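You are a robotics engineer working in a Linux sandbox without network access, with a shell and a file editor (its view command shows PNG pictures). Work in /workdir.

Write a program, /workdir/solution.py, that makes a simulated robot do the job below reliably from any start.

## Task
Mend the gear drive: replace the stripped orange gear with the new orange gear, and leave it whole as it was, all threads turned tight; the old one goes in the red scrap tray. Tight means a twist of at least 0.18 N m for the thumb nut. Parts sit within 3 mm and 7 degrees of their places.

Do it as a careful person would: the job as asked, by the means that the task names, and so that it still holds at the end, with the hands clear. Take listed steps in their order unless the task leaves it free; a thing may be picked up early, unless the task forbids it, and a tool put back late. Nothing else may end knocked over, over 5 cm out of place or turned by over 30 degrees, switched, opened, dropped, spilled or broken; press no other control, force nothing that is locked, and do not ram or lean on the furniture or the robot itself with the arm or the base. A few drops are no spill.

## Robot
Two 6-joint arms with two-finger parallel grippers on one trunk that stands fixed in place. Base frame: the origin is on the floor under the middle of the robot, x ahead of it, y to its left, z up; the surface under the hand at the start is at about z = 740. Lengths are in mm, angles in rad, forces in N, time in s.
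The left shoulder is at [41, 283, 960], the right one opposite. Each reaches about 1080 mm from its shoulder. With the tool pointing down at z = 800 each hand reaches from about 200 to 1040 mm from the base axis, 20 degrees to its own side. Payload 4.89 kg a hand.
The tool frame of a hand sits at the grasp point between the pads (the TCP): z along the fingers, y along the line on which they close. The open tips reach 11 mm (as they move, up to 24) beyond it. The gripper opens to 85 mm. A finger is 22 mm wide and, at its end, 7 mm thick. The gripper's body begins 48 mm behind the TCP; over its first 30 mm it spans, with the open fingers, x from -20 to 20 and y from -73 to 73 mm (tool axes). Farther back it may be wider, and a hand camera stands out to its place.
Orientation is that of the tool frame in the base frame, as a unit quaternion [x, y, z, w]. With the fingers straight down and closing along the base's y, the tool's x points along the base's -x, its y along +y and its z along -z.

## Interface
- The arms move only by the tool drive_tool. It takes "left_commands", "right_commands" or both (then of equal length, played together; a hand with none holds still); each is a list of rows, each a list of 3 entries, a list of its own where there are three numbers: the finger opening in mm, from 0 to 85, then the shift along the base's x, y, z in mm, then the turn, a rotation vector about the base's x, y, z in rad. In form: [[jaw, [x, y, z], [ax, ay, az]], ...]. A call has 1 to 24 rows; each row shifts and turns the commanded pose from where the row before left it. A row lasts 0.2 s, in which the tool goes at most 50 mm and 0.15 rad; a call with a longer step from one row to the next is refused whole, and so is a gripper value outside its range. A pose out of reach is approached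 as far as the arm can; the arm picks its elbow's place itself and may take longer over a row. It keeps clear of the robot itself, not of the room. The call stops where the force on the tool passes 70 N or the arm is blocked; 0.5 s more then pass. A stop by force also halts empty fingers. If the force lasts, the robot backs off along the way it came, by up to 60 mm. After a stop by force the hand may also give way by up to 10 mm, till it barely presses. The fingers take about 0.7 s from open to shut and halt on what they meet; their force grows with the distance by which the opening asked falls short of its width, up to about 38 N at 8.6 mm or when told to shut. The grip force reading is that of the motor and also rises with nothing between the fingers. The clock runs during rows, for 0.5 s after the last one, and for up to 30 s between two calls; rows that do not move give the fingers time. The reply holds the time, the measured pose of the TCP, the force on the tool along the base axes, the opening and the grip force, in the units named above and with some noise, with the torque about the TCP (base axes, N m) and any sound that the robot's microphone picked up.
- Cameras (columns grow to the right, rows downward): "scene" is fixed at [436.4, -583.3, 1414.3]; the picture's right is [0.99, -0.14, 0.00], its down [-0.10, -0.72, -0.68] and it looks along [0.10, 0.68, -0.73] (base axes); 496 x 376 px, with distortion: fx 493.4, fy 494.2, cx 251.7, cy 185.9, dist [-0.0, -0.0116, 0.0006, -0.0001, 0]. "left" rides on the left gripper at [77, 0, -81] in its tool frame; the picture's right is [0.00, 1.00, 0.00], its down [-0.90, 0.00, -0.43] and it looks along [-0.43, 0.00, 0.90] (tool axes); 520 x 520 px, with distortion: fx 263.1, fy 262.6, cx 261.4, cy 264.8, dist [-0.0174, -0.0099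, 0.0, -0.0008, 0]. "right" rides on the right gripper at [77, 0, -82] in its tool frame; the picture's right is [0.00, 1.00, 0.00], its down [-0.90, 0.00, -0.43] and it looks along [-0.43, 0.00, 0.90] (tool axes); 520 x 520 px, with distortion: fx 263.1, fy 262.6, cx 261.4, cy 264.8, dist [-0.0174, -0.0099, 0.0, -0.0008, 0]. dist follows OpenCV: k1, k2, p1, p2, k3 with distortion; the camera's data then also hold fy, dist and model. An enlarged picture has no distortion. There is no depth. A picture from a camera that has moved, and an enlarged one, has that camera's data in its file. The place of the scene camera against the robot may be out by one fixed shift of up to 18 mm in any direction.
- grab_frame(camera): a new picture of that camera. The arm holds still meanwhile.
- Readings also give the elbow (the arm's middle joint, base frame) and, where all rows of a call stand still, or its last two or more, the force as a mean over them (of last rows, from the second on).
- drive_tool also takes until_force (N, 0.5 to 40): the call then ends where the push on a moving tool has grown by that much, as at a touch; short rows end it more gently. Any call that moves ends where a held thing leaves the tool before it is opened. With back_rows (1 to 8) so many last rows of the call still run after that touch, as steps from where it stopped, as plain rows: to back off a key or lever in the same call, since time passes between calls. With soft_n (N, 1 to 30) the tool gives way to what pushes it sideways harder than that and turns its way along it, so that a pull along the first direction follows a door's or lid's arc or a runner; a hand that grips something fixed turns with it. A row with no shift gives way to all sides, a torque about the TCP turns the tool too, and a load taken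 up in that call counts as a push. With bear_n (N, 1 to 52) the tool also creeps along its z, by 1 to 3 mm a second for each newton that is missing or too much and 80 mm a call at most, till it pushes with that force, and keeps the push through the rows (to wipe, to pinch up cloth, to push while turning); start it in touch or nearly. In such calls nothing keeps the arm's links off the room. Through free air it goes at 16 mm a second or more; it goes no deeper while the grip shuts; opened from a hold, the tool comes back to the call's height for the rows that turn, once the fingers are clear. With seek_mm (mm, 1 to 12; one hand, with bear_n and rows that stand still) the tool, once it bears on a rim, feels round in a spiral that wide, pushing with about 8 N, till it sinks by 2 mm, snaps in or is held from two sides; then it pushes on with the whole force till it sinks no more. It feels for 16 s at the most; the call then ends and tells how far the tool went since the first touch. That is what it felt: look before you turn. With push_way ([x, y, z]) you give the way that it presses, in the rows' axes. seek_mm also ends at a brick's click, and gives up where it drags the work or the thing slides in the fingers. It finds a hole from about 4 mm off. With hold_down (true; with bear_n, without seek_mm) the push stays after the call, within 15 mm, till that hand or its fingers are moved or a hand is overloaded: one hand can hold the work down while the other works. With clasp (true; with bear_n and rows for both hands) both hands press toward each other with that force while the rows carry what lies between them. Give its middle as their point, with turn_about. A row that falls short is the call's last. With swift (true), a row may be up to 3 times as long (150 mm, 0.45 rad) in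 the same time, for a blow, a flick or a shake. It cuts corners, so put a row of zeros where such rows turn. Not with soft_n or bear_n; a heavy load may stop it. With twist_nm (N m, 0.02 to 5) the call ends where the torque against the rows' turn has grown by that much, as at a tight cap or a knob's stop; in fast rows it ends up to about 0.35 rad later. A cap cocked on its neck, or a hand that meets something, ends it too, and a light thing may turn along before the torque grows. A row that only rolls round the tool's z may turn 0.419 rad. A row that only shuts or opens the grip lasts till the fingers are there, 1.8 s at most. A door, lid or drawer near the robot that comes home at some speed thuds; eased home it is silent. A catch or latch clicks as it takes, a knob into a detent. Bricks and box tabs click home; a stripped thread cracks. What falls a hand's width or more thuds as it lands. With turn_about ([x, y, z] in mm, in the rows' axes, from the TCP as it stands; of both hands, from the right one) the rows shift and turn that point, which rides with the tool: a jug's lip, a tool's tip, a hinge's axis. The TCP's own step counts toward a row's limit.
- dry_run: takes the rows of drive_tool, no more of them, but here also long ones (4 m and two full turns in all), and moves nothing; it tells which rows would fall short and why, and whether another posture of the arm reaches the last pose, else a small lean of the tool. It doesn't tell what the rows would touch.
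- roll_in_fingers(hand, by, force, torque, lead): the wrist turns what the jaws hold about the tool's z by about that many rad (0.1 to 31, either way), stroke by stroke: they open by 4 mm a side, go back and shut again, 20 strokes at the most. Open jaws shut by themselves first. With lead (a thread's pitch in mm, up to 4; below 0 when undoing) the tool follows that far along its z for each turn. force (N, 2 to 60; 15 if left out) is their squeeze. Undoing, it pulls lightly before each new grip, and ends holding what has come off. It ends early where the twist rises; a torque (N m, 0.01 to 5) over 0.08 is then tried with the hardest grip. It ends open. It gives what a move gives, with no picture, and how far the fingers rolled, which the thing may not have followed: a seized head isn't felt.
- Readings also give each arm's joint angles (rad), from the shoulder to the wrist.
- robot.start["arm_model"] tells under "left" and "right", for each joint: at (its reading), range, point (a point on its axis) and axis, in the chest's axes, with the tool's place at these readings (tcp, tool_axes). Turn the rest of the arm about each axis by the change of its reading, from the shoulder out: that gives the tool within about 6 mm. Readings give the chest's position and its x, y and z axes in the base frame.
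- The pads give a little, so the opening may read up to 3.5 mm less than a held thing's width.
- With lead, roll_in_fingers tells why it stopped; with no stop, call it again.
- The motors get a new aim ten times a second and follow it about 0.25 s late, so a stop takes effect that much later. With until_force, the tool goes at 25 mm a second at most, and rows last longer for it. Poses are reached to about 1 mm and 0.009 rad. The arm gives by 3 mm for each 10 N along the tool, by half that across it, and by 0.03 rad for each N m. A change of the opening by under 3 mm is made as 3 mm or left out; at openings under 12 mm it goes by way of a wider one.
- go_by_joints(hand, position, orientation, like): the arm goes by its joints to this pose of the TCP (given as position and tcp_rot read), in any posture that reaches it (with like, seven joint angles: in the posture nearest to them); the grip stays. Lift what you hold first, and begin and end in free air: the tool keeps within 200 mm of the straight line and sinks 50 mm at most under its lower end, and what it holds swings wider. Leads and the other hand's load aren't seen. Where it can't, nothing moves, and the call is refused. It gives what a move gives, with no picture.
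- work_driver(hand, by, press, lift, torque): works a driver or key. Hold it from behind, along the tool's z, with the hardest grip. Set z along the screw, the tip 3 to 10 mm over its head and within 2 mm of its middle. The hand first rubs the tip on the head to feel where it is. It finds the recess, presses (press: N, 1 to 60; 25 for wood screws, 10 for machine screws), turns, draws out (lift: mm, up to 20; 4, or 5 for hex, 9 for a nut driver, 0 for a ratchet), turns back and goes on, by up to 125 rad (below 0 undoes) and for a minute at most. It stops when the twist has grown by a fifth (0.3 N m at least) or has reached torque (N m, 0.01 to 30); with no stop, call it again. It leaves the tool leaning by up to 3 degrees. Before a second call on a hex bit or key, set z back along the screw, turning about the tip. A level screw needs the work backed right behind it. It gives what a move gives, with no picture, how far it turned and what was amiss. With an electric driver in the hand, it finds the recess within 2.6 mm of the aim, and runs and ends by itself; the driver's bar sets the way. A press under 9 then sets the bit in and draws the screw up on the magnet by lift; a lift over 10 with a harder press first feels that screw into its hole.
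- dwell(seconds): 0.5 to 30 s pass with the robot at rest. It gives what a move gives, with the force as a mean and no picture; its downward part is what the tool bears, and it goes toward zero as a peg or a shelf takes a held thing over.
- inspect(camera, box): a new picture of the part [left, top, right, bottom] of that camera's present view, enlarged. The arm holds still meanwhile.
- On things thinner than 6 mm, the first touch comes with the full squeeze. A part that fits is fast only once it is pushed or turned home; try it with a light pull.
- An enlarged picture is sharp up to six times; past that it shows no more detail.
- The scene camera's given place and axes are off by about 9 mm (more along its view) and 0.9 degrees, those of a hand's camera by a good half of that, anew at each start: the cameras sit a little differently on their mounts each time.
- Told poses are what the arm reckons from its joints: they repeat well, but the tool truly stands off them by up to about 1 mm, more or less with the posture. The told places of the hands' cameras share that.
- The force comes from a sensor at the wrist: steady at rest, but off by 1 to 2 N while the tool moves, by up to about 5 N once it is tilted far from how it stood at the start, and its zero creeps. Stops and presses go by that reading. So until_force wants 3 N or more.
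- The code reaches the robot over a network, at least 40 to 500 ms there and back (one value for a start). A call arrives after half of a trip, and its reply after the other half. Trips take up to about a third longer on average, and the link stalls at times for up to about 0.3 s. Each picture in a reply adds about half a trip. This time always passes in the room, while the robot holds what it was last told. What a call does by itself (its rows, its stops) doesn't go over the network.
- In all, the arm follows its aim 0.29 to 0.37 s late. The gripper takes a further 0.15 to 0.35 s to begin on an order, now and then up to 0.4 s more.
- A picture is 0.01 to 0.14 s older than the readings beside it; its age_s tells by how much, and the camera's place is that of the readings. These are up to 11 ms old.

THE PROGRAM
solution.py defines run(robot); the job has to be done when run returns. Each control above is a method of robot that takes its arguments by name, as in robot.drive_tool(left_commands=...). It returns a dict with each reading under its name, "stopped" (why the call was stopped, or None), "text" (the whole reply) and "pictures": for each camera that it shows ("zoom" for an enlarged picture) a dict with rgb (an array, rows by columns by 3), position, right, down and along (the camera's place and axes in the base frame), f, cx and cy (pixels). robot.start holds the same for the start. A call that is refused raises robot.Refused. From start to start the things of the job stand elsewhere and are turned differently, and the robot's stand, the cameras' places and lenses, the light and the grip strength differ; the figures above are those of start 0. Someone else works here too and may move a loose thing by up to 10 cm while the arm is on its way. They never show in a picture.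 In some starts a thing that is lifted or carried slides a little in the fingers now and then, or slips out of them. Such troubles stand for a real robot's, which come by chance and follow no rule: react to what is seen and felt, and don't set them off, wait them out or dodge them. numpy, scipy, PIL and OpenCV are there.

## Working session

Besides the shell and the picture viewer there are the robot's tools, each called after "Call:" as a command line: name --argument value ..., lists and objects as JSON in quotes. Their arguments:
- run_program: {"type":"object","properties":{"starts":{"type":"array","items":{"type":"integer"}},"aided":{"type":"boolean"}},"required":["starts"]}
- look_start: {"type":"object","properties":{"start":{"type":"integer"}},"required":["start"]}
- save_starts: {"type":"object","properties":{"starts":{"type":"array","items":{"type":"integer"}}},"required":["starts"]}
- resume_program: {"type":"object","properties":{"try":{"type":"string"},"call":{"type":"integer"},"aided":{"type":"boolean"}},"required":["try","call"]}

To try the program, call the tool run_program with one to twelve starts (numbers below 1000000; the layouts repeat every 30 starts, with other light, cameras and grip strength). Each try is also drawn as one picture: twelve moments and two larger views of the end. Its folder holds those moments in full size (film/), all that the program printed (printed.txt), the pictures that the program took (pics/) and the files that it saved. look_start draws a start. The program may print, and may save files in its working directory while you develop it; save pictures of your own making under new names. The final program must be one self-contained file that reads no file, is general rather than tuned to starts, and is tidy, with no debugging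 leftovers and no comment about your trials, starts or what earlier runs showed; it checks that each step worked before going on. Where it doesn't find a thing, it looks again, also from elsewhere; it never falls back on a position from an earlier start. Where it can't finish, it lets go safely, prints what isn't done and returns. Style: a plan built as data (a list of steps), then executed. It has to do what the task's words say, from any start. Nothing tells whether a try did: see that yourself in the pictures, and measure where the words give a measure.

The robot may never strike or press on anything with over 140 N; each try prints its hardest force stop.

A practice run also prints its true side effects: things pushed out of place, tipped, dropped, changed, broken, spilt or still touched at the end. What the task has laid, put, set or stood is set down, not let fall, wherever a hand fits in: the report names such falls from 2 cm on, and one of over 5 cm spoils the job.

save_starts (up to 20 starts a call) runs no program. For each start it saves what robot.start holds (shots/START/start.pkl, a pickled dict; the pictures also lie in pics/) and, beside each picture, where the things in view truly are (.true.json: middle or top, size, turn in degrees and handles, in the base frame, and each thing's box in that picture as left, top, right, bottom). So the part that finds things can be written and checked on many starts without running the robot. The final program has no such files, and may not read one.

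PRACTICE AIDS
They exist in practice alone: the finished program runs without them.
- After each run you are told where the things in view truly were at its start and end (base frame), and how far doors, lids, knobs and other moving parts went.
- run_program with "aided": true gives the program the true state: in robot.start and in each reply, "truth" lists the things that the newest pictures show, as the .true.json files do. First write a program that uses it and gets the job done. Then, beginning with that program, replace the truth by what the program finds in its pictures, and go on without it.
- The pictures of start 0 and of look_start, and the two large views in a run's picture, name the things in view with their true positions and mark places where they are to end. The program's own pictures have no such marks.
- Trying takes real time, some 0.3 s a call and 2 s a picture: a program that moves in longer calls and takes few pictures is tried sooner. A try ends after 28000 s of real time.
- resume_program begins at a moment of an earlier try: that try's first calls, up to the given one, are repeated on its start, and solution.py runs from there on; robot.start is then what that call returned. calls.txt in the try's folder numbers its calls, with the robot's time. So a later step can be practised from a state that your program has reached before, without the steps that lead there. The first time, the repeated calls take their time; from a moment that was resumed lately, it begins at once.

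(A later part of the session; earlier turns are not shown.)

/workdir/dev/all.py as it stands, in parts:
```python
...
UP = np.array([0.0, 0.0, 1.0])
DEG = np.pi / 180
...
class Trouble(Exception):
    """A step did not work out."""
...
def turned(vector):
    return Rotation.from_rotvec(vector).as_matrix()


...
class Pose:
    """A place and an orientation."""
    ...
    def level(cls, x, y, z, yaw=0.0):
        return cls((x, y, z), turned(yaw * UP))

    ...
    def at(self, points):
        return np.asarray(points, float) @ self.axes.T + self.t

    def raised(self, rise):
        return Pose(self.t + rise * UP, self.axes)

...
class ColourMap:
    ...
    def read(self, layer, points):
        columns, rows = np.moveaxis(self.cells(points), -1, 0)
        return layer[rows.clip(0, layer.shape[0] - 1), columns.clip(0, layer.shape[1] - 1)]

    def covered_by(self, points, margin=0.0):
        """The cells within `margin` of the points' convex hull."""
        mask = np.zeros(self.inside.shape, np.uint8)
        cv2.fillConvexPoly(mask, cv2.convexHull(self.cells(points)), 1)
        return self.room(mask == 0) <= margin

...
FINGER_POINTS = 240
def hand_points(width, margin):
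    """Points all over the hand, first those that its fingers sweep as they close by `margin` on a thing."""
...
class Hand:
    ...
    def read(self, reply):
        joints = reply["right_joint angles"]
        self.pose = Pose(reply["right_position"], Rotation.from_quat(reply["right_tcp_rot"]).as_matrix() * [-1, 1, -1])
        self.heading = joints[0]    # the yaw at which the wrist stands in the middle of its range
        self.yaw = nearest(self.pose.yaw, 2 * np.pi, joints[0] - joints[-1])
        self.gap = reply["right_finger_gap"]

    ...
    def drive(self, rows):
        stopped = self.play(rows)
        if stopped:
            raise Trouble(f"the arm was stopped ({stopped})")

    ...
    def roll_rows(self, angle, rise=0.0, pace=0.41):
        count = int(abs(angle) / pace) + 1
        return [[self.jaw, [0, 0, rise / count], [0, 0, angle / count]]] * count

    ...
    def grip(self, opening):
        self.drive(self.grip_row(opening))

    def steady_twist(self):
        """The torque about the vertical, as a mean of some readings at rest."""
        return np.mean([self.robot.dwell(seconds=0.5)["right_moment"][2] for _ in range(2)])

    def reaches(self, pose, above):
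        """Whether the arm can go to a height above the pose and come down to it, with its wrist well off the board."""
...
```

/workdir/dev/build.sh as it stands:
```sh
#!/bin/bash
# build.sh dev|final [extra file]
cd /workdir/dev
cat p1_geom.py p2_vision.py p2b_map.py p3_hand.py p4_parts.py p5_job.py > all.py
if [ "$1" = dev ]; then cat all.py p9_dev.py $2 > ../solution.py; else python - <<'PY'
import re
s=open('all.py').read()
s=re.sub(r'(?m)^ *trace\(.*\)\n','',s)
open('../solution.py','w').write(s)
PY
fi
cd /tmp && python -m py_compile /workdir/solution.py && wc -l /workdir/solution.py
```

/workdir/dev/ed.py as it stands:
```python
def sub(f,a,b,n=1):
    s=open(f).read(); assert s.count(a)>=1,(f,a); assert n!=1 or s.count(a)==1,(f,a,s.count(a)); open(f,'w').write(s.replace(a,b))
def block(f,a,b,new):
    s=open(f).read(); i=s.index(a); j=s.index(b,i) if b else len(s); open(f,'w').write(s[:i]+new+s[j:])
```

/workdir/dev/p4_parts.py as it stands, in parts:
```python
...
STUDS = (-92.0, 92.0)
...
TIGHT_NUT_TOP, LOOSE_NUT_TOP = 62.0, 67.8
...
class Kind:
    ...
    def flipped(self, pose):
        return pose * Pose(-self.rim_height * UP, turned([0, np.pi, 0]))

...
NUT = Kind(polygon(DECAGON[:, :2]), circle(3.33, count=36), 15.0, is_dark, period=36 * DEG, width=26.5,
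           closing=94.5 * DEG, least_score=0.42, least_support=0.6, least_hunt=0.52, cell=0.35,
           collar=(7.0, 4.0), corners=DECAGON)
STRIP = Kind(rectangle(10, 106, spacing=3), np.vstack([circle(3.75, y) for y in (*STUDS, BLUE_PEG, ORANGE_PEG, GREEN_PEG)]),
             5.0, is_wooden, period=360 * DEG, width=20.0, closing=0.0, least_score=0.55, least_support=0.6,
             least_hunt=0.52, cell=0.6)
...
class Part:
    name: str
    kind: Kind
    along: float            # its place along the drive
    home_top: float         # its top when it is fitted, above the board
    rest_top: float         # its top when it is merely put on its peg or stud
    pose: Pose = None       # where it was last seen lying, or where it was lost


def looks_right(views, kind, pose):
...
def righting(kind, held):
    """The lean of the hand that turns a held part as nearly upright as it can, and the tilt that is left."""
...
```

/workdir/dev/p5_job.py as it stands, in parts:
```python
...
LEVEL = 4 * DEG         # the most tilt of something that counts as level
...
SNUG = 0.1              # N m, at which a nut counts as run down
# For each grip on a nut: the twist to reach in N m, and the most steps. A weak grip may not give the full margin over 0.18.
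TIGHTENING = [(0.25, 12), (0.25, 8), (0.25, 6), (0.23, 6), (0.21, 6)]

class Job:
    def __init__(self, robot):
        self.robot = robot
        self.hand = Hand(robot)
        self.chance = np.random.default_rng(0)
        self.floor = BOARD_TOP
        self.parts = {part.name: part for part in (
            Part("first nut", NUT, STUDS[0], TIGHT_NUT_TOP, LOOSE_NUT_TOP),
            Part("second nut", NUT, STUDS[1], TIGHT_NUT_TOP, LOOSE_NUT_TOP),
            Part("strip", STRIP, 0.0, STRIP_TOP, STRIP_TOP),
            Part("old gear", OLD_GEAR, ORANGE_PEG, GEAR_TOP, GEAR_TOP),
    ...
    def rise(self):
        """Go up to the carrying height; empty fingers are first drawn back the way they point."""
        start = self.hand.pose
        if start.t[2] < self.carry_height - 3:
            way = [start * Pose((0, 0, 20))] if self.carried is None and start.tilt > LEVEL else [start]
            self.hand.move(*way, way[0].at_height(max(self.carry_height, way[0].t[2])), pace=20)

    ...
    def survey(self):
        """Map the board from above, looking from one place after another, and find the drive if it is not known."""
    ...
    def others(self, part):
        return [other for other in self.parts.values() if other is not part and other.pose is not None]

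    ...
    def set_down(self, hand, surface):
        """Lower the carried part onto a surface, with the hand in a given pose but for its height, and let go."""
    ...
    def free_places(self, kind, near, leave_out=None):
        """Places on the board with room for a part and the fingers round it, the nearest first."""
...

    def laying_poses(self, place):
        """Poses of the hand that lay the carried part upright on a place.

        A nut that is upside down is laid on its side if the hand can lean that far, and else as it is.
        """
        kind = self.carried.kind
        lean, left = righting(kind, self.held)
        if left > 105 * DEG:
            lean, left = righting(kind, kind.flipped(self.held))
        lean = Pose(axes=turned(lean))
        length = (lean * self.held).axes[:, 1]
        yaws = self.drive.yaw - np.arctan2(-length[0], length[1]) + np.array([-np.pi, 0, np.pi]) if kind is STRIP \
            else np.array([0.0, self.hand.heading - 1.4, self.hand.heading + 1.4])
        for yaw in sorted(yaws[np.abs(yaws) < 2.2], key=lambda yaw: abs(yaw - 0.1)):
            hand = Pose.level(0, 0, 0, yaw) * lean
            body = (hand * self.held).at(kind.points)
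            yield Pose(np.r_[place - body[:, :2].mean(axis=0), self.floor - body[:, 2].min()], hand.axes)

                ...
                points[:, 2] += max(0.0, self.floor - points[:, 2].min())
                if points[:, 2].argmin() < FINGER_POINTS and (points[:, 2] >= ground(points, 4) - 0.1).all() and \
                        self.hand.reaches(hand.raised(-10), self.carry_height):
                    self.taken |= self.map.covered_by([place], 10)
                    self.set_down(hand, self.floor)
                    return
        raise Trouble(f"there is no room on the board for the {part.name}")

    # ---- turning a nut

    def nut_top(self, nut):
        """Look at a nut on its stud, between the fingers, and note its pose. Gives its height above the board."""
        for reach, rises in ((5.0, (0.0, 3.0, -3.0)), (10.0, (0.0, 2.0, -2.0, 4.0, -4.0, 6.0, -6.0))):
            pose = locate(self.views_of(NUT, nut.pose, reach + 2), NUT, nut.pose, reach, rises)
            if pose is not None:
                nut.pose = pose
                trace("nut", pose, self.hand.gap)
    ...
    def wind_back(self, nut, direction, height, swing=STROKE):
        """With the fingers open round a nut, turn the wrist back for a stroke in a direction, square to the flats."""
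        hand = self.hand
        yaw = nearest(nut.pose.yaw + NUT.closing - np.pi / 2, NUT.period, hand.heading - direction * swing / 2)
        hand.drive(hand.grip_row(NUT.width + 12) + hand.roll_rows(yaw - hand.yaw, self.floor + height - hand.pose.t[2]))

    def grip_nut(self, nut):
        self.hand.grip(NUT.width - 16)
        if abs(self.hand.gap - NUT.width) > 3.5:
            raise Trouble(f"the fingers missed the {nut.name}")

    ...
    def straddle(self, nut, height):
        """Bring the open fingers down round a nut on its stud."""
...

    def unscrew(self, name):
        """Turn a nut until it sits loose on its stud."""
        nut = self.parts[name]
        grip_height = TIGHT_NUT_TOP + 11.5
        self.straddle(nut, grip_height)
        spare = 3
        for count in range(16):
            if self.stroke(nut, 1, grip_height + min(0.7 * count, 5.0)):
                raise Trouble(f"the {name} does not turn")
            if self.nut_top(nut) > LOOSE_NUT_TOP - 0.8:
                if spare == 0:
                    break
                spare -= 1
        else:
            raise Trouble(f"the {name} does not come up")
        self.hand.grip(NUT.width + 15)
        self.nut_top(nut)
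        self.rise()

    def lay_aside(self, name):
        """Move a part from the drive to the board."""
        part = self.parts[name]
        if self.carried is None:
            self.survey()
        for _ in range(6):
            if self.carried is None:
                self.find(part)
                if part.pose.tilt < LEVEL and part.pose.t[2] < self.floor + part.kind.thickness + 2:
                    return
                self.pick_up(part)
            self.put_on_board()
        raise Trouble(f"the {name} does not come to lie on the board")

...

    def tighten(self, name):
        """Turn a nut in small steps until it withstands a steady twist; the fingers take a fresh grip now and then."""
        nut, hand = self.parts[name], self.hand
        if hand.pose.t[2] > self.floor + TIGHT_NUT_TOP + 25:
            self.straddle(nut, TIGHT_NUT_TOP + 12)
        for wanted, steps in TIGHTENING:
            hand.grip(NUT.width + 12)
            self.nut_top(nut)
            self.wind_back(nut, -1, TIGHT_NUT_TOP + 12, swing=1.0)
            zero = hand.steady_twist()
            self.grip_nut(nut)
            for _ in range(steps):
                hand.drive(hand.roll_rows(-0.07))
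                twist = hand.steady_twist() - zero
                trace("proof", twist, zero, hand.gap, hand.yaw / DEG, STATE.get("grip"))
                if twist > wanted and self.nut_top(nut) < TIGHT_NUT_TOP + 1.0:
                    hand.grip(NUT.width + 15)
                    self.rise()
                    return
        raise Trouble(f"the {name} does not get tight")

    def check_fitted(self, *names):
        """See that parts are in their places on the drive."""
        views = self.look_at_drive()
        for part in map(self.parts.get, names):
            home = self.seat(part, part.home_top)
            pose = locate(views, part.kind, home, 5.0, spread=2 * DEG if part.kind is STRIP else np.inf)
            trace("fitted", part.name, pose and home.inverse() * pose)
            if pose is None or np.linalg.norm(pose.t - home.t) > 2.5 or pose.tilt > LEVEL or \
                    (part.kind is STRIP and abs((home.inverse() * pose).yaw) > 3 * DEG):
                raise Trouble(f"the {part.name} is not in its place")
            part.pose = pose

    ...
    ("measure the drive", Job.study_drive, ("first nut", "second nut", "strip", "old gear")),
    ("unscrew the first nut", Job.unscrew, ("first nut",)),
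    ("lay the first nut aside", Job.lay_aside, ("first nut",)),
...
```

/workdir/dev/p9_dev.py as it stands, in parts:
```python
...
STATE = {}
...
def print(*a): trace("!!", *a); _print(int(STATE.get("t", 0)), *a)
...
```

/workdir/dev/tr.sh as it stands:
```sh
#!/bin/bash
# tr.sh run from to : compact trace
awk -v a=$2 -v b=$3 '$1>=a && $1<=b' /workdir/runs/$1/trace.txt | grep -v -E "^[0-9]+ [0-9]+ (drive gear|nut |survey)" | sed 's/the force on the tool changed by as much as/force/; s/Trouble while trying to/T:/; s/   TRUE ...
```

```bash
cd /workdir/dev; python - <<'E'
from ed import *
sub('p4_parts.py','''    pose: Pose = None       # where it was last seen lying, or where it was lost
''','''    pose: Pose = None       # where it was last seen lying, or where it was lost
    aside: np.ndarray = None    # where it should wait on the board, if that matters
''')
block('p5_job.py','    def laying_poses(self, place):','    # ---- turning a nut','''    def on_board(self, part, support=0.0):
        """Whether a part was last seen lying level on the board, or on something that high."""
        return part.pose.tilt < LEVEL and abs(part.pose.t[2] - part.kind.thickness - support - self.floor) < 2

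    def sites(self, part):
        """Level poses at which a part may be laid, best first.

        The thin strip goes across the two nuts if it can, for there the fingers get a deep hold of it again.
        """
        nuts = [other.pose.t for other in self.others(part) if other.kind is NUT and self.on_board(other)]
        if part.kind is STRIP and len(nuts) == 2 and 90 < np.linalg.norm(nuts[1] - nuts[0]) < 170:
            x, y, _ = nuts[1] - nuts[0]
            yield Pose.level(*np.mean(nuts, axis=0)[:2], self.floor + NUT.thickness, np.arctan2(-x, y))
        for place in self.free_places(part.kind, self.hand.pose.t if part.aside is None else part.aside, part):
            yield Pose.level(*place, self.floor, self.drive.yaw)

    def laying_poses(self, site):
        """Poses of the hand that lay the carried part upright on a site.

        A nut that is upside down is laid on its side if the hand can lean that far, and else as it is.
        """
        kind = self.carried.kind
        lean, left = righting(kind, self.held)
        if left > 105 * DEG:
            lean, left = righting(kind, kind.flipped(self.held))
        lean = Pose(axes=turned(lean))
        length = (lean * self.held).axes[:, 1]
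        yaws = site.yaw - np.arctan2(-length[0], length[1]) + np.pi * np.arange(-2, 3) if kind is STRIP \\
            else np.array([0.0, self.hand.heading - 1.4, self.hand.heading + 1.4])
        for yaw in sorted(yaws[np.abs(yaws) < 2.2], key=lambda yaw: abs(yaw - 0.1)):
            hand = Pose.level(0, 0, 0, yaw) * lean
            body = (hand * self.held).at(kind.points)
            yield Pose(site.t - [*body[:, :2].mean(axis=0), body[:, 2].min()], hand.axes)

    def put_on_board(self):
        """Set the carried part down on the best free site that the arm reaches."""
        part = self.carried
        ground = self.ground(part)
        for site in self.sites(part):
            for hand in self.laying_poses(site):
                points = np.vstack([hand.at(hand_points(self.hand.gap, 6)), (hand * self.held).at(part.kind.points) + UP])
                points[:, 2] += max(0.0, self.floor - points[:, 2].min())
                if points[:, 2].argmin() not in range(FINGER_POINTS, len(points) - len(part.kind.points)) and \\
                        (points[:, 2] >= ground(points, 4) - 0.1).all() and self.hand.reaches(hand.raised(-10), self.carry_height):
                    self.taken |= self.map.covered_by([site.t], 10)
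                    self.set_down(hand, site.t[2])
                    return
        raise Trouble(f"there is no room on the board for the {part.name}")

''')
sub('p5_job.py','''                if part.pose.tilt < LEVEL and part.pose.t[2] < self.floor + part.kind.thickness + 2:
''','''                if self.on_board(part) or (part.kind is STRIP and self.on_board(part, NUT.thickness)):
''')
sub('p5_job.py','''    def unscrew(self, name):''','''    def choose_places(self, *names):
        """Choose places for the nuts at which the strip can be laid across them."""
        for place in self.free_places(STRIP, self.drive.t):
            row = Pose.level(*place, self.floor + NUT.thickness, self.drive.yaw)
            if all(self.hand.reaches(row * Pose((0, y, 0)), self.carry_height) for y in STUDS):
                for nut in map(self.parts.get, names):
                    nut.aside = row.at([0, 0.7 * nut.along, 0])
                return

    def unscrew(self, name):''')
sub('p5_job.py','''    ("unscrew the first nut"''','''    ("choose places for the nuts", Job.choose_places, ("first nut", "second nut")),
    ("unscrew the first nut"''')
block('p5_job.py','# For each grip on a nut','\n\nclass Job','''TIGHTENING = (0.3, 0.25, 0.21)     # N m to reach with one grip after another; a weak hand may not give much over 0.18
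''')
block('p5_job.py','    def tighten(self, name):','    def check_fitted','''    def tighten(self, name):
        """Turn a nut in small steps until it withstands a steady twist.

        Fingers that sit on its corners slip round to its flats, where they can bear much more.
        """
        nut, hand = self.parts[name], self.hand
        if hand.pose.t[2] > self.floor + TIGHT_NUT_TOP + 25:
            self.straddle(nut, TIGHT_NUT_TOP + 12)
        for wanted in TIGHTENING:
            hand.grip(NUT.width + 12)
            self.nut_top(nut)
            self.wind_back(nut, -1, TIGHT_NUT_TOP + 12, swing=2.0)
            zero = hand.steady_twist()
            self.grip_nut(nut)
            for _ in range(28):
                hand.drive(hand.roll_rows(-0.07))
                twist = hand.steady_twist() - zero
                trace("proof", twist, zero, hand.gap, hand.yaw / DEG, STATE.get("grip"))
                if twist > wanted and self.nut_top(nut) < TIGHT_NUT_TOP + 1.0:
                    hand.grip(NUT.width + 15)
                    self.rise()
                    return
        raise Trouble(f"the {name} does not get tight")

''')
# dev: state dumps and resuming
open('p9_dev.py','a').write('''import pickle, base64, zlib
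_trace0 = trace
_job_init = Job.__init__
def job_init(self, robot):
    _job_init(self, robot); STATE["job"] = self
Job.__init__ = job_init
def plain(x): return None if x is None else [x.t.tolist(), x.axes.tolist()]
def trace(*a):
    if a[0] == "step":
        j = STATE["job"]
        d = dict(call=STATE.get("n", 0), step=a[1], floor=j.floor, drive=plain(j.drive), tray=plain(j.tray), mesh=float(j.mesh_yaw),
                 mount=plain(j.hand.mount), error=plain(j.hand.mount_error), jaw=j.hand.jaw, carried=j.carried and j.carried.name,
                 held=plain(j.held), held_gap=j.held_gap, wide=[float(j.hand.wide.focal), *map(float, j.hand.wide.centre)],
                 parts={p.name: [plain(p.pose), None if p.aside is None else p.aside.tolist()] for p in j.parts.values()})
        with open("state.txt", "a") as f: f.write(json.dumps(d) + "\\n")
    _trace0(*a)
''')
E
cat > resume.py <<'E'
"""resume.py run call [last step] [extra files]: builds a solution that goes on from a step boundary"""
import sys,json,subprocess
run,call=sys.argv[1],int(sys.argv[2]); last=sys.argv[3] if len(sys.argv)>3 else ''
d=[json.loads(l) for l in open(f'/workdir/runs/{run}/state.txt')]; d=[x for x in d if x['call']<=call][-1]
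open('/workdir/dev/x_resume.py','w').write(''.join(open(f).read() for f in sys.argv[4:])+f'''
SAVED = json.loads({json.dumps(d)!r}); LAST = {last!r}
'''+'''
def resumed(self, robot):
    pictures = robot.grab_frame(camera="right")["pictures"]
    robot.start = {**robot.dwell(seconds=0.5), "pictures": pictures}
    job_init(self, robot); d = SAVED; P = lambda x: None if x is None else Pose(*x)
    self.floor, self.drive, self.tray, self.mesh_yaw = d["floor"], P(d["drive"]), P(d["tray"]), d["mesh"]
    self.hand.mount_error, self.hand.jaw, self.held, self.held_gap = P(d["error"]), d["jaw"], P(d["held"]), d["held_gap"]
    self.carried = self.parts.get(d["carried"])
    for n, (pose, aside) in d["parts"].items(): self.parts[n].pose, self.parts[n].aside = P(pose), aside and np.array(aside)
    if not d["step"].startswith(("tighten", "screw")): self.survey()
Job.__init__ = resumed
names = [s[0] for s in PLAN]
PLAN = PLAN[names.index(SAVED["step"]):names.index(LAST) + 1 if LAST else None]
''')
subprocess.run(['./build.sh','dev','x_resume.py']); print('resume at call',d['call'],d['step'])
E
./build.sh dev
```

```text
1686 /workdir/solution.py
```

Call:
run_program --starts '[72,73,80,87,75,76]'

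```text
start 72: the program ran to its end; ended at 914 s after 504 calls; force stops 0; side effects: none; picture: runs/023_start72/film.png
truly, at the start (base frame, mm): small green gear middle [440.0, -113.0, 782.0], turned -70.0 degrees; new orange gear middle [320.0, -362.0, 752.0], turned 160.0 degrees; large blue gear middle [440.0, -206.0, 782.0], turned -90.0 degrees; wooden strip middle [440.0, -160.0, 792.0], turned -90.0 degrees; thumb nut middle [440.0, -68.0, 802.0], turned -90.0 degrees; thumb nut middle [440.0, -252.0, 802.0], turned -90.0 degrees; stripped orange gear middle [440.0, -155.0, 782.0], turned -90.0 degrees; red scrap tray top [445.0, 75.0, 752.0], turned -90.0 degrees; gear drive leaflet middle [736.0, -70.0, 873.0], turned -92.0 degrees; red scrap tray middle [445.0, 75.0, 760.0], turned -90.0 degrees; drive base middle [440.0, -160.0, 777.0], turned -90.0 degrees; yellow painting t-shirt middle [605.0, 371.0, 775.0], its own corners (two of the hem, then the upper outer ends) [[609.0, 452.0, 742.0], [628.0, 376.0, 741.0], [507.0, 355.0, 741.0], [678.0, 432.0, 743.0]], the middle of its top edge [552.0, 279.0, 742.0], 17% lying open; black work board middle [405.0, -160.0, 747.0], turned -90.0 degrees; folded red t-shirt middle [610.0, -703.0, 771.0], turned -89.0 degrees; folded blue t-shirt middle [619.0, -698.0, 750.0], turned -91.0 degrees
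truly, at the end (base frame, mm): small green gear middle [440.0, -114.0, 782.0], turned -70.0 degrees; new orange gear middle [440.0, -156.0, 782.0], turned -120.0 degrees; large blue gear middle [440.0, -206.0, 782.0], turned -91.0 degrees; wooden strip middle [441.0, -160.0, 792.0], turned -91.0 degrees; thumb nut middle [441.0, -68.0, 802.0], turned -146.0 degrees; thumb nut middle [439.0, -252.0, 802.0], turned -143.0 degrees; stripped orange gear middle [446.0, 75.0, 756.0], turned -180.0 degrees; red scrap tray top [445.0, 75.0, 752.0], turned -90.0 degrees; red scrap tray middle [445.0, 75.0, 760.0], turned -90.0 degrees; drive base middle [440.0, -160.0, 777.0], turned -90.0 degrees; gear drive leaflet middle [736.0, -70.0, 873.0], turned -92.0 degrees; black work board middle [405.0, -160.0, 747.0], turned -90.0 degrees; yellow painting t-shirt middle [605.0, 371.0, 775.0], its own corners (two of the hem, then the upper outer ends) [[609.0, 452.0, 742.0], [628.0, 376.0, 741.0], [507.0, 355.0, 741.0], [678.0, 432.0, 743.0]], the middle of its top edge [552.0, 279.0, 742.0], 17% lying open
914 The drive is mended and the stripped gear lies in the scrap tray.

start 73: the program ran to its end; ended at 895 s after 595 calls; force stops 0; side effects: none; picture: runs/023_start73/film.png
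truly, at the start (base frame, mm): small green gear middle [540.0, -13.0, 782.0], turned -70.0 degrees; new orange gear middle [454.0, -234.0, 752.0], turned -141.0 degrees; large blue gear middle [540.0, -107.0, 782.0], turned -90.0 degrees; wooden strip middle [540.0, -60.0, 792.0], turned -90.0 degrees; thumb nut middle [540.0, 32.0, 802.0], turned -90.0 degrees; thumb nut middle [540.0, -152.0, 802.0], turned -90.0 degrees; stripped orange gear middle [540.0, -56.0, 782.0], turned -90.0 degrees; red scrap tray top [545.0, 175.0, 752.0], turned -90.0 degrees; drive base middle [540.0, -60.0, 777.0], turned -90.0 degrees; black work board middle [505.0, -60.0, 747.0], turned -90.0 degrees; red scrap tray middle [545.0, 175.0, 760.0], turned -90.0 degrees; gear drive leaflet middle [846.0, -54.0, 873.0], turned -97.0 degrees; yellow painting t-shirt middle [705.0, 471.0, 775.0], its own corners (two of the hem, then the upper outer ends) [[710.0, 552.0, 742.0], [728.0, 476.0, 741.0], [607.0, 455.0, 741.0], [778.0, 532.0, 743.0]], the middle of its top edge [652.0, 379.0, 742.0], 17% lying open
truly, at the end (base frame, mm): small green gear middle [541.0, -14.0, 782.0], turned -70.0 degrees; new orange gear middle [540.0, -56.0, 782.0], turned -60.0 degrees; large blue gear middle [540.0, -106.0, 782.0], turned -90.0 degrees; wooden strip middle [540.0, -60.0, 792.0], turned -91.0 degrees; thumb nut middle [541.0, 32.0, 802.0], turned 174.0 degrees; thumb nut middle [539.0, -152.0, 802.0], turned 1.0 degrees; stripped orange gear middle [545.0, 174.0, 756.0], turned -180.0 degrees; red scrap tray top [545.0, 175.0, 752.0], turned -90.0 degrees; red scrap tray middle [545.0, 175.0, 760.0], turned -90.0 degrees; drive base middle [540.0, -60.0, 777.0], turned -90.0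 degrees; black work board middle [505.0, -60.0, 747.0], turned -90.0 degrees
456 Trouble while trying to put the strip back: the strip has slipped out of the fingers
895 The drive is mended and the stripped gear lies in the scrap tray.

start 80: the program ran to its end; ended at 951 s after 570 calls; force stops 0; side effects: none; picture: runs/023_start80/film.png
truly, at the start (base frame, mm): small green gear middle [440.0, -163.0, 782.0], turned -70.0 degrees; new orange gear middle [336.0, -248.0, 752.0], turned 135.0 degrees; large blue gear middle [440.0, -256.0, 782.0], turned -90.0 degrees; wooden strip middle [440.0, -210.0, 792.0], turned -90.0 degrees; thumb nut middle [440.0, -118.0, 802.0], turned -90.0 degrees; thumb nut middle [440.0, -302.0, 802.0], turned -90.0 degrees; stripped orange gear middle [440.0, -205.0, 782.0], turned -90.0 degrees; red scrap tray top [445.0, 25.0, 752.0], turned -90.0 degrees; red scrap tray middle [445.0, 25.0, 760.0], turned -90.0 degrees; gear drive leaflet middle [716.0, -165.0, 873.0], turned -98.0 degrees; folded red t-shirt middle [610.0, -753.0, 771.0], turned -89.0 degrees; yellow painting t-shirt middle [605.0, 321.0, 775.0], its own corners (two of the hem, then the upper outer ends) [[609.0, 402.0, 742.0], [628.0, 326.0, 741.0], [507.0, 305.0, 741.0], [678.0, 382.0, 743.0]], the middle of its top edge [552.0, 229.0, 742.0], 17% lying open; drive base middle [440.0, -210.0, 777.0], turned -90.0 degrees; folded blue t-shirt middle [619.0, -748.0, 750.0], turned -91.0 degrees; black work board middle [405.0, -210.0, 747.0], turned -90.0 degrees
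truly, at the end (base frame, mm): small green gear middle [440.0, -163.0, 782.0], turned -70.0 degrees; new orange gear middle [441.0, -205.0, 782.0], turned 180.0 degrees; large blue gear middle [440.0, -256.0, 782.0], turned -90.0 degrees; wooden strip middle [440.0, -209.0, 792.0], turned -90.0 degrees; thumb nut middle [441.0, -117.0, 802.0], turned -78.0 degrees; thumb nut middle [439.0, -301.0, 802.0], turned -151.0 degrees; stripped orange gear middle [446.0, 24.0, 756.0], turned 180.0 degrees; red scrap tray top [445.0, 25.0, 752.0], turned -90.0 degrees; red scrap tray middle [445.0, 25.0, 760.0], turned -90.0 degrees; drive base middle [440.0, -209.0, 777.0], turned -90.0 degrees; black work board middle [405.0, -210.0, 747.0], turned -90.0 degrees; gear drive leaflet middle [716.0, -165.0, 873.0], turned -98.0 degrees
950 The drive is mended and the stripped gear lies in the scrap tray.

start 87: the program ran to its end; ended at 1061 s after 544 calls; force stops 0; side effects: none; picture: runs/023_start87/film.png
truly, at the start (base frame, mm): small green gear middle [440.0, -113.0, 782.0], turned -70.0 degrees; new orange gear middle [342.0, -293.0, 752.0], turned 101.0 degrees; large blue gear middle [440.0, -206.0, 782.0], turned -90.0 degrees; wooden strip middle [440.0, -160.0, 792.0], turned -90.0 degrees; thumb nut middle [440.0, -68.0, 802.0], turned -90.0 degrees; thumb nut middle [440.0, -252.0, 802.0], turned -90.0 degrees; stripped orange gear middle [440.0, -155.0, 782.0], turned -90.0 degrees; red scrap tray top [408.0, 16.0, 752.0], turned -178.0 degrees; gear drive leaflet middle [722.0, -95.0, 873.0], turned -85.0 degrees; red scrap tray middle [408.0, 16.0, 760.0], turned -178.0 degrees; drive base middle [440.0, -160.0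, 777.0], turned -90.0 degrees; black work board middle [405.0, -160.0, 747.0], turned -90.0 degrees; folded red t-shirt middle [610.0, -703.0, 771.0], turned -89.0 degrees; folded blue t-shirt middle [619.0, -698.0, 750.0], turned -91.0 degrees; yellow painting t-shirt middle [605.0, 371.0, 775.0], its own corners (two of the hem, then the upper outer ends) [[609.0, 452.0, 742.0], [628.0, 376.0, 741.0], [507.0, 355.0, 741.0], [678.0, 432.0, 743.0]], the middle of its top edge [552.0, 279.0, 742.0], 17% lying open
truly, at the end (base frame, mm): small green gear middle [441.0, -112.0, 782.0], turned -71.0 degrees; new orange gear middle [440.0, -155.0, 782.0], turned -121.0 degrees; large blue gear middle [440.0, -205.0, 782.0], turned -90.0 degrees; wooden strip middle [440.0, -159.0, 792.0], turned -90.0 degrees; thumb nut middle [441.0, -67.0, 802.0], turned -153.0 degrees; thumb nut middle [439.0, -251.0, 802.0], turned -150.0 degrees; stripped orange gear middle [408.0, 17.0, 756.0], turned -88.0 degrees; red scrap tray top [408.0, 16.0, 752.0], turned -178.0 degrees; red scrap tray middle [408.0, 16.0, 760.0], turned -178.0 degrees; drive base middle [440.0, -159.0, 777.0], turned -90.0 degrees; black work board middle [405.0, -160.0, 747.0], turned -90.0 degrees; gear drive leaflet middle [722.0, -95.0, 873.0], turned -85.0 degrees; yellow painting t-shirt middle [605.0, 371.0, 775.0], its own corners (two of the hem, then the upper outer ends) [[609.0, 452.0, 742.0], [628.0, 376.0, 741.0], [507.0, 355.0, 741.0], [678.0, 432.0, 743.0]], the middle of its top edge [552.0, 279.0, 742.0], 17% lying open
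1061 The drive is mended and the stripped gear lies in the scrap tray.

start 75: the program ran to its end; ended at 980 s after 552 calls; force stops 0; side effects: none; picture: runs/023_start75/film.png
truly, at the start (base frame, mm): small green gear middle [490.0, -63.0, 782.0], turned -70.0 degrees; new orange gear middle [523.0, -265.0, 752.0], turned 76.0 degrees; large blue gear middle [490.0, -157.0, 782.0], turned -90.0 degrees; wooden strip middle [490.0, -110.0, 792.0], turned -90.0 degrees; thumb nut middle [490.0, -18.0, 802.0], turned -90.0 degrees; thumb nut middle [490.0, -202.0, 802.0], turned -90.0 degrees; stripped orange gear middle [490.0, -106.0, 782.0], turned -90.0 degrees; red scrap tray top [495.0, 125.0, 752.0], turned -90.0 degrees; yellow painting t-shirt middle [655.0, 421.0, 775.0], its own corners (two of the hem, then the upper outer ends) [[660.0, 502.0, 742.0], [678.0, 426.0, 741.0], [557.0, 405.0, 741.0], [728.0, 482.0, 743.0]], the middle of its top edge [602.0, 329.0, 742.0], 17% lying open; drive base middle [490.0, -110.0, 777.0], turned -90.0 degrees; black work board middle [455.0, -110.0, 747.0], turned -90.0 degrees; red scrap tray middle [495.0, 125.0, 760.0], turned -90.0 degrees; gear drive leaflet middle [797.0, -75.0, 873.0], turned -86.0 degrees
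truly, at the end (base frame, mm): small green gear middle [490.0, -63.0, 782.0], turned -71.0 degrees; new orange gear middle [490.0, -105.0, 782.0], turned 179.0 degrees; large blue gear middle [489.0, -156.0, 782.0], turned -91.0 degrees; wooden strip middle [490.0, -109.0, 792.0], turned -91.0 degrees; thumb nut middle [491.0, -18.0, 802.0], turned -80.0 degrees; thumb nut middle [489.0, -202.0, 802.0], turned -74.0 degrees; stripped orange gear middle [495.0, 123.0, 756.0], turned -180.0 degrees; red scrap tray top [495.0, 125.0, 752.0], turned -90.0 degrees; red scrap tray middle [495.0, 125.0, 760.0], turned -90.0 degrees; drive base middle [490.0, -110.0, 777.0], turned -90.0 degrees; black work board middle [455.0, -110.0, 747.0], turned -90.0 degrees
38 Trouble while trying to feel the height of the board: the bare board was not felt
979 The drive is mended and the stripped gear lies in the scrap tray.

start 76: the program ran to its end; ended at 963 s after 536 calls; force stops 0; side effects: none; picture: runs/023_start76/film.png
truly, at the start (base frame, mm): small green gear middle [490.0, -13.0, 782.0], turned -70.0 degrees; new orange gear middle [368.0, -84.0, 752.0], turned 144.0 degrees; large blue gear middle [490.0, -106.0, 782.0], turned -90.0 degrees; wooden strip middle [490.0, -60.0, 792.0], turned -90.0 degrees; thumb nut middle [490.0, 32.0, 802.0], turned -90.0 degrees; thumb nut middle [490.0, -152.0, 802.0], turned -90.0 degrees; stripped orange gear middle [490.0, -55.0, 782.0], turned -90.0 degrees; red scrap tray top [495.0, 175.0, 752.0], turned -90.0 degrees; red scrap tray middle [495.0, 175.0, 760.0], turned -90.0 degrees; yellow painting t-shirt middle [655.0, 471.0, 775.0], its own corners (two of the hem, then the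 upper outer ends) [[659.0, 552.0, 742.0], [678.0, 476.0, 741.0], [557.0, 455.0, 741.0], [728.0, 532.0, 743.0]], the middle of its top edge [602.0, 379.0, 742.0], 17% lying open; folded red t-shirt middle [660.0, -603.0, 771.0], turned -89.0 degrees; folded blue t-shirt middle [669.0, -598.0, 750.0], turned -91.0 degrees; gear drive leaflet middle [804.0, 66.0, 873.0], turned -100.0 degrees; drive base middle [490.0, -60.0, 777.0], turned -90.0 degrees; black work board middle [455.0, -60.0, 747.0], turned -90.0 degrees
truly, at the end (base frame, mm): small green gear middle [491.0, -13.0, 782.0], turned -71.0 degrees; new orange gear middle [490.0, -55.0, 782.0], turned 179.0 degrees; large blue gear middle [489.0, -106.0, 782.0], turned -91.0 degrees; wooden strip middle [491.0, -59.0, 792.0], turned -91.0 degrees; thumb nut middle [491.0, 33.0, 802.0], turned -72.0 degrees; thumb nut middle [489.0, -151.0, 802.0], turned -147.0 degrees; stripped orange gear middle [495.0, 175.0, 756.0], turned 179.0 degrees; red scrap tray top [495.0, 175.0, 752.0], turned -90.0 degrees; red scrap tray middle [495.0, 175.0, 760.0], turned -90.0 degrees; drive base middle [490.0, -59.0, 777.0], turned -90.0 degrees; gear drive leaflet middle [804.0, 66.0, 873.0], turned -100.0 degrees; black work board middle [455.0, -60.0, 747.0], turned -90.0 degrees; yellow painting t-shirt middle [655.0, 471.0, 775.0], its own corners (two of the hem, then the upper outer ends) [[659.0, 552.0, 742.0], [678.0, 476.0, 741.0], [557.0, 455.0, 741.0], [728.0, 532.0, 743.0]], the middle of its top edge [602.0, 379.0, 742.0], 17% lying open
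962 The drive is mended and the stripped gear lies in the scrap tray.
```

```bash
cd /workdir; for s in 72 73 80 87 75 76; do echo "== $s"; grep -E "proof|step tighten" runs/023_start$s/trace.txt | awk '/step/{printf "\n| "; next} {printf "%s/%s ", $4, substr($6,2,3); g=$8} END {print " grip", g}'; done; grep -n "slipped" runs/023_start73/trace.txt; dev/tr.sh 023_start73 265 330
```

```text
== 72

| 0.08/6.0 0.10/6.0 0.13/6.0 0.15/6.0 0.18/6.0 0.20/6.0 0.21/6.0 0.27/6.0 0.27/6.0 0.32/6.0 
| 0.18/6.0 0.31/6.0  grip 30.20
== 73

| 0.10/7.2 0.11/7.2 0.10/7.2 0.14/7.2 0.16/7.2 0.22/7.2 0.23/7.2 0.23/7.2 0.21/7.6 0.19/7.6 0.18/7.9 0.16/7.9 0.14/7.9 0.14/7.6 0.06/7.2 0.02/6.8 0.14/6.0 0.24/6.0 0.28/6.0 0.30/6.0 0.34/6.4 
| 0.03/6.0 0.03/6.0 0.06/6.0 0.06/6.0 0.08/6.0 0.09/6.0 0.09/6.0 0.12/6.0 0.15/6.0 0.18/6.0 0.21/6.0 0.26/6.0 0.20/6.0 0.32/6.0  grip 35.50
== 80

| 0.05/7.9 0.06/7.9 0.07/7.9 0.10/7.9 0.13/7.9 0.18/7.9 0.17/7.9 0.18/7.9 0.13/7.9 0.15/7.9 0.14/7.6 0.12/7.6 0.11/7.2 0.01/6.4 0.16/6.0 0.18/6.0 0.21/6.0 0.23/6.0 0.27/6.0 0.29/6.0 0.34/6.0 
| 0.05/6.8 0.00/6.4 0.06/6.4 0.08/6.0 0.08/6.0 0.10/6.0 0.11/6.0 0.14/6.0 0.14/6.0 0.11/6.0 0.18/6.0 0.28/6.0 0.25/6.0 0.29/6.0 0.21/6.0 0.33/6.4  grip 32.80
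== 87

| 0.06/6.0 0.08/6.0 0.10/5.5 0.11/6.0 0.12/6.0 0.14/6.0 0.16/6.0 0.18/6.0 0.20/6.0 0.22/6.0 0.14/6.0 0.26/6.0 0.29/6.5 0.33/6.5 
| -0.02/6.8 0.03/6.0 0.04/6.0 0.06/6.0 0.07/6.0 0.08/6.0 0.10/6.0 0.11/6.0 0.16/6.0 0.10/6.0 0.20/6.0 0.27/6.0 0.26/6.0 0.16/6.0 0.24/6.0 0.45/6.5  grip 37.60
== 75

| 0.12/7.7 0.10/7.7 0.09/7.2 0.03/6.3 0.18/6.0 0.17/6.0 0.20/6.0 0.24/6.0 0.26/6.0 0.29/6.0 0.30/6.0 0.33/6.0 
| 0.07/8.0 0.07/8.0 0.08/8.0 0.10/8.0 0.12/8.0 0.14/8.0 0.14/8.0 0.18/8.0 0.21/8.0 0.23/8.0 0.22/8.0 0.20/8.0 0.19/7.7 0.17/7.2 0.15/6.9 0.01/6.3 0.30/6.0 0.26/6.0 0.32/6.0  grip 40.30
== 76

| 0.12/8.0 0.14/8.0 0.13/7.5 0.12/7.2 0.11/6.8 0.03/6.5 0.16/6.0 0.17/6.0 0.18/6.0 0.30/6.0 0.24/6.0 0.38/6.0 
| 0.05/7.2 0.05/6.8 0.03/6.5 0.07/6.0 0.07/6.0 0.10/6.0 0.12/6.0 0.11/6.0 0.11/6.0 0.19/6.0 0.12/6.0 0.30/6.0 0.24/6.0 0.35/6.0  grip 41.90
152:277 456 !! Trouble while trying to put the strip back: the strip has slipped out of the fingers
266 436 locate strip 0.85 0.94 (443.4 -61.0 767.9 y0.2 l0.0,-1.0)
266 436 looks 0.91 0.38
275 453 grasp strip (443.4 -61.0 785.5 y90.2 l0.0,-0.0) (443.5 -61.0 785.3 y90.1 l-0.2,-0.0) 20.00 20.00
276 455   stop: row 6 : the held thing left the tool; the commanded  [-0.2, -0.6, -0.3] [0.08, 0.0, -0.01] [443.1, -61.2, 805.2]
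277 456 !! T: put the strip back: the strip has slipped out of the fingers
279 460 step put the strip back
282 464 locate strip 0.39 0.64 (447.1 -54.9 758.0 y-180.0 l0.0,-11.3)
293 469 search strip 0.52 (442.5 -59.6 753.0 y0.0 l0.0,0.0)
296 475 locate strip 0.39 0.63 (447.2 -55.1 757.7 y-179.9 l0.1,-11.2)
296 475 search strip 0.43 (442.5 -102.8 753.0 y0.0 l0.0,0.0)
299 482 locate strip 0.41 0.59 (447.3 -100.8 758.0 y-179.9 l0.3,-11.0)
307 492 hunt strip (443.2 -61.2 753.0 y0.2 l0.0,0.0) 0.83 (443.0 -61.0 762.7 y-3.0 l4.4,174.4)
315 505 tumbled strip 0.89 0.43 (442.6 -61.2 768.0 y0.1 l0.1,-4.5)
326 526 grasp strip (442.8 -61.2 784.7 y90.1 l0.0,-0.0) (442.3 -61.3 783.5 y89.8 l-0.2,0.0) 20.33 20.00
```

View /workdir/runs/023_start73/film.png

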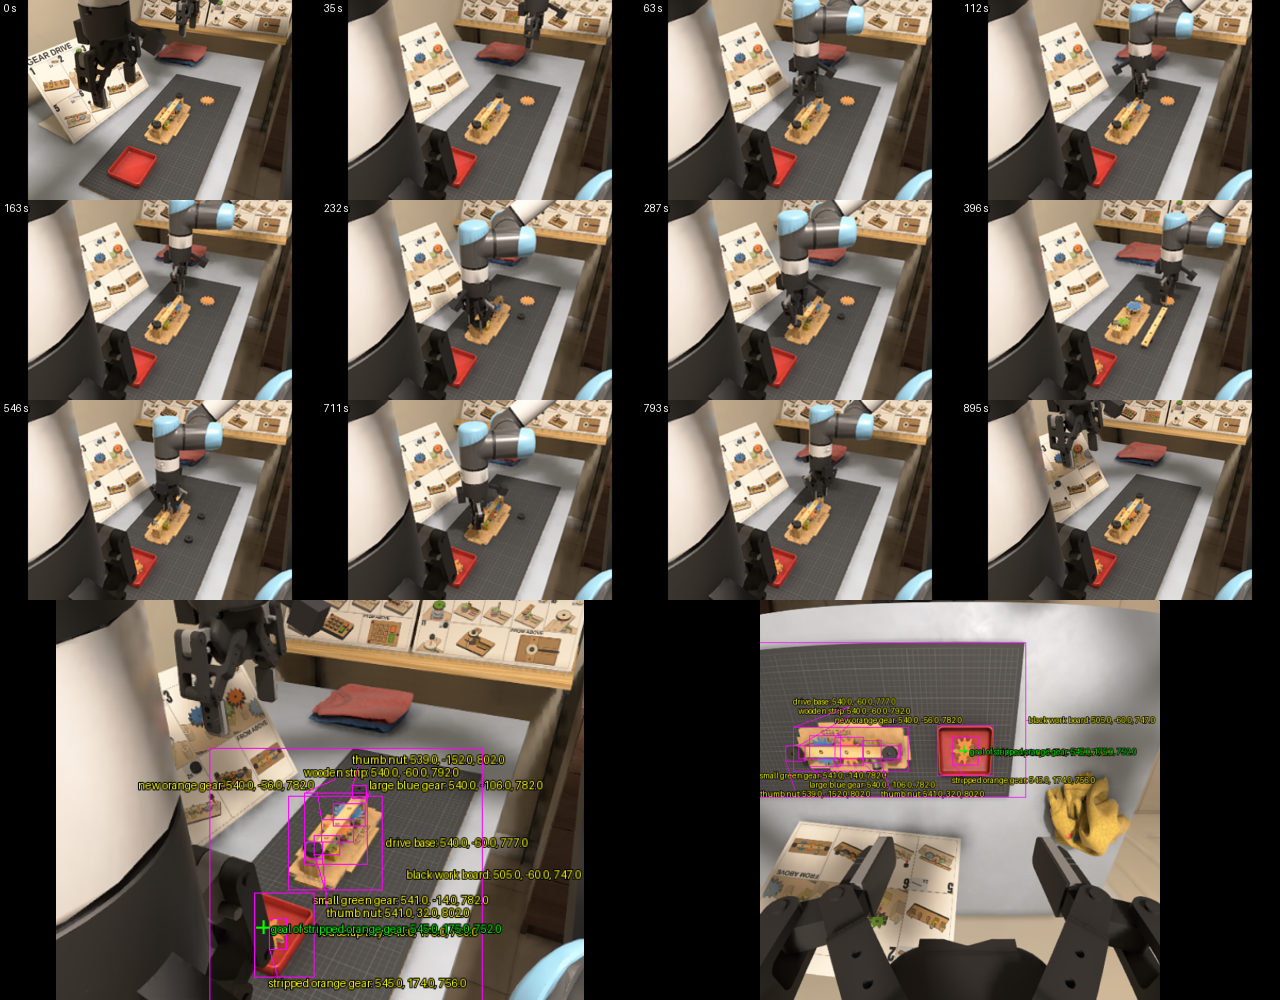

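```bash
cd /workdir/dev; mkdir -p v2; cp p*.py v2/; ./build.sh final; cp ../solution.py v2/final.py; ./build.sh dev x_drop.py
```

```text
1615 /workdir/solution.py
1731 /workdir/solution.py
```

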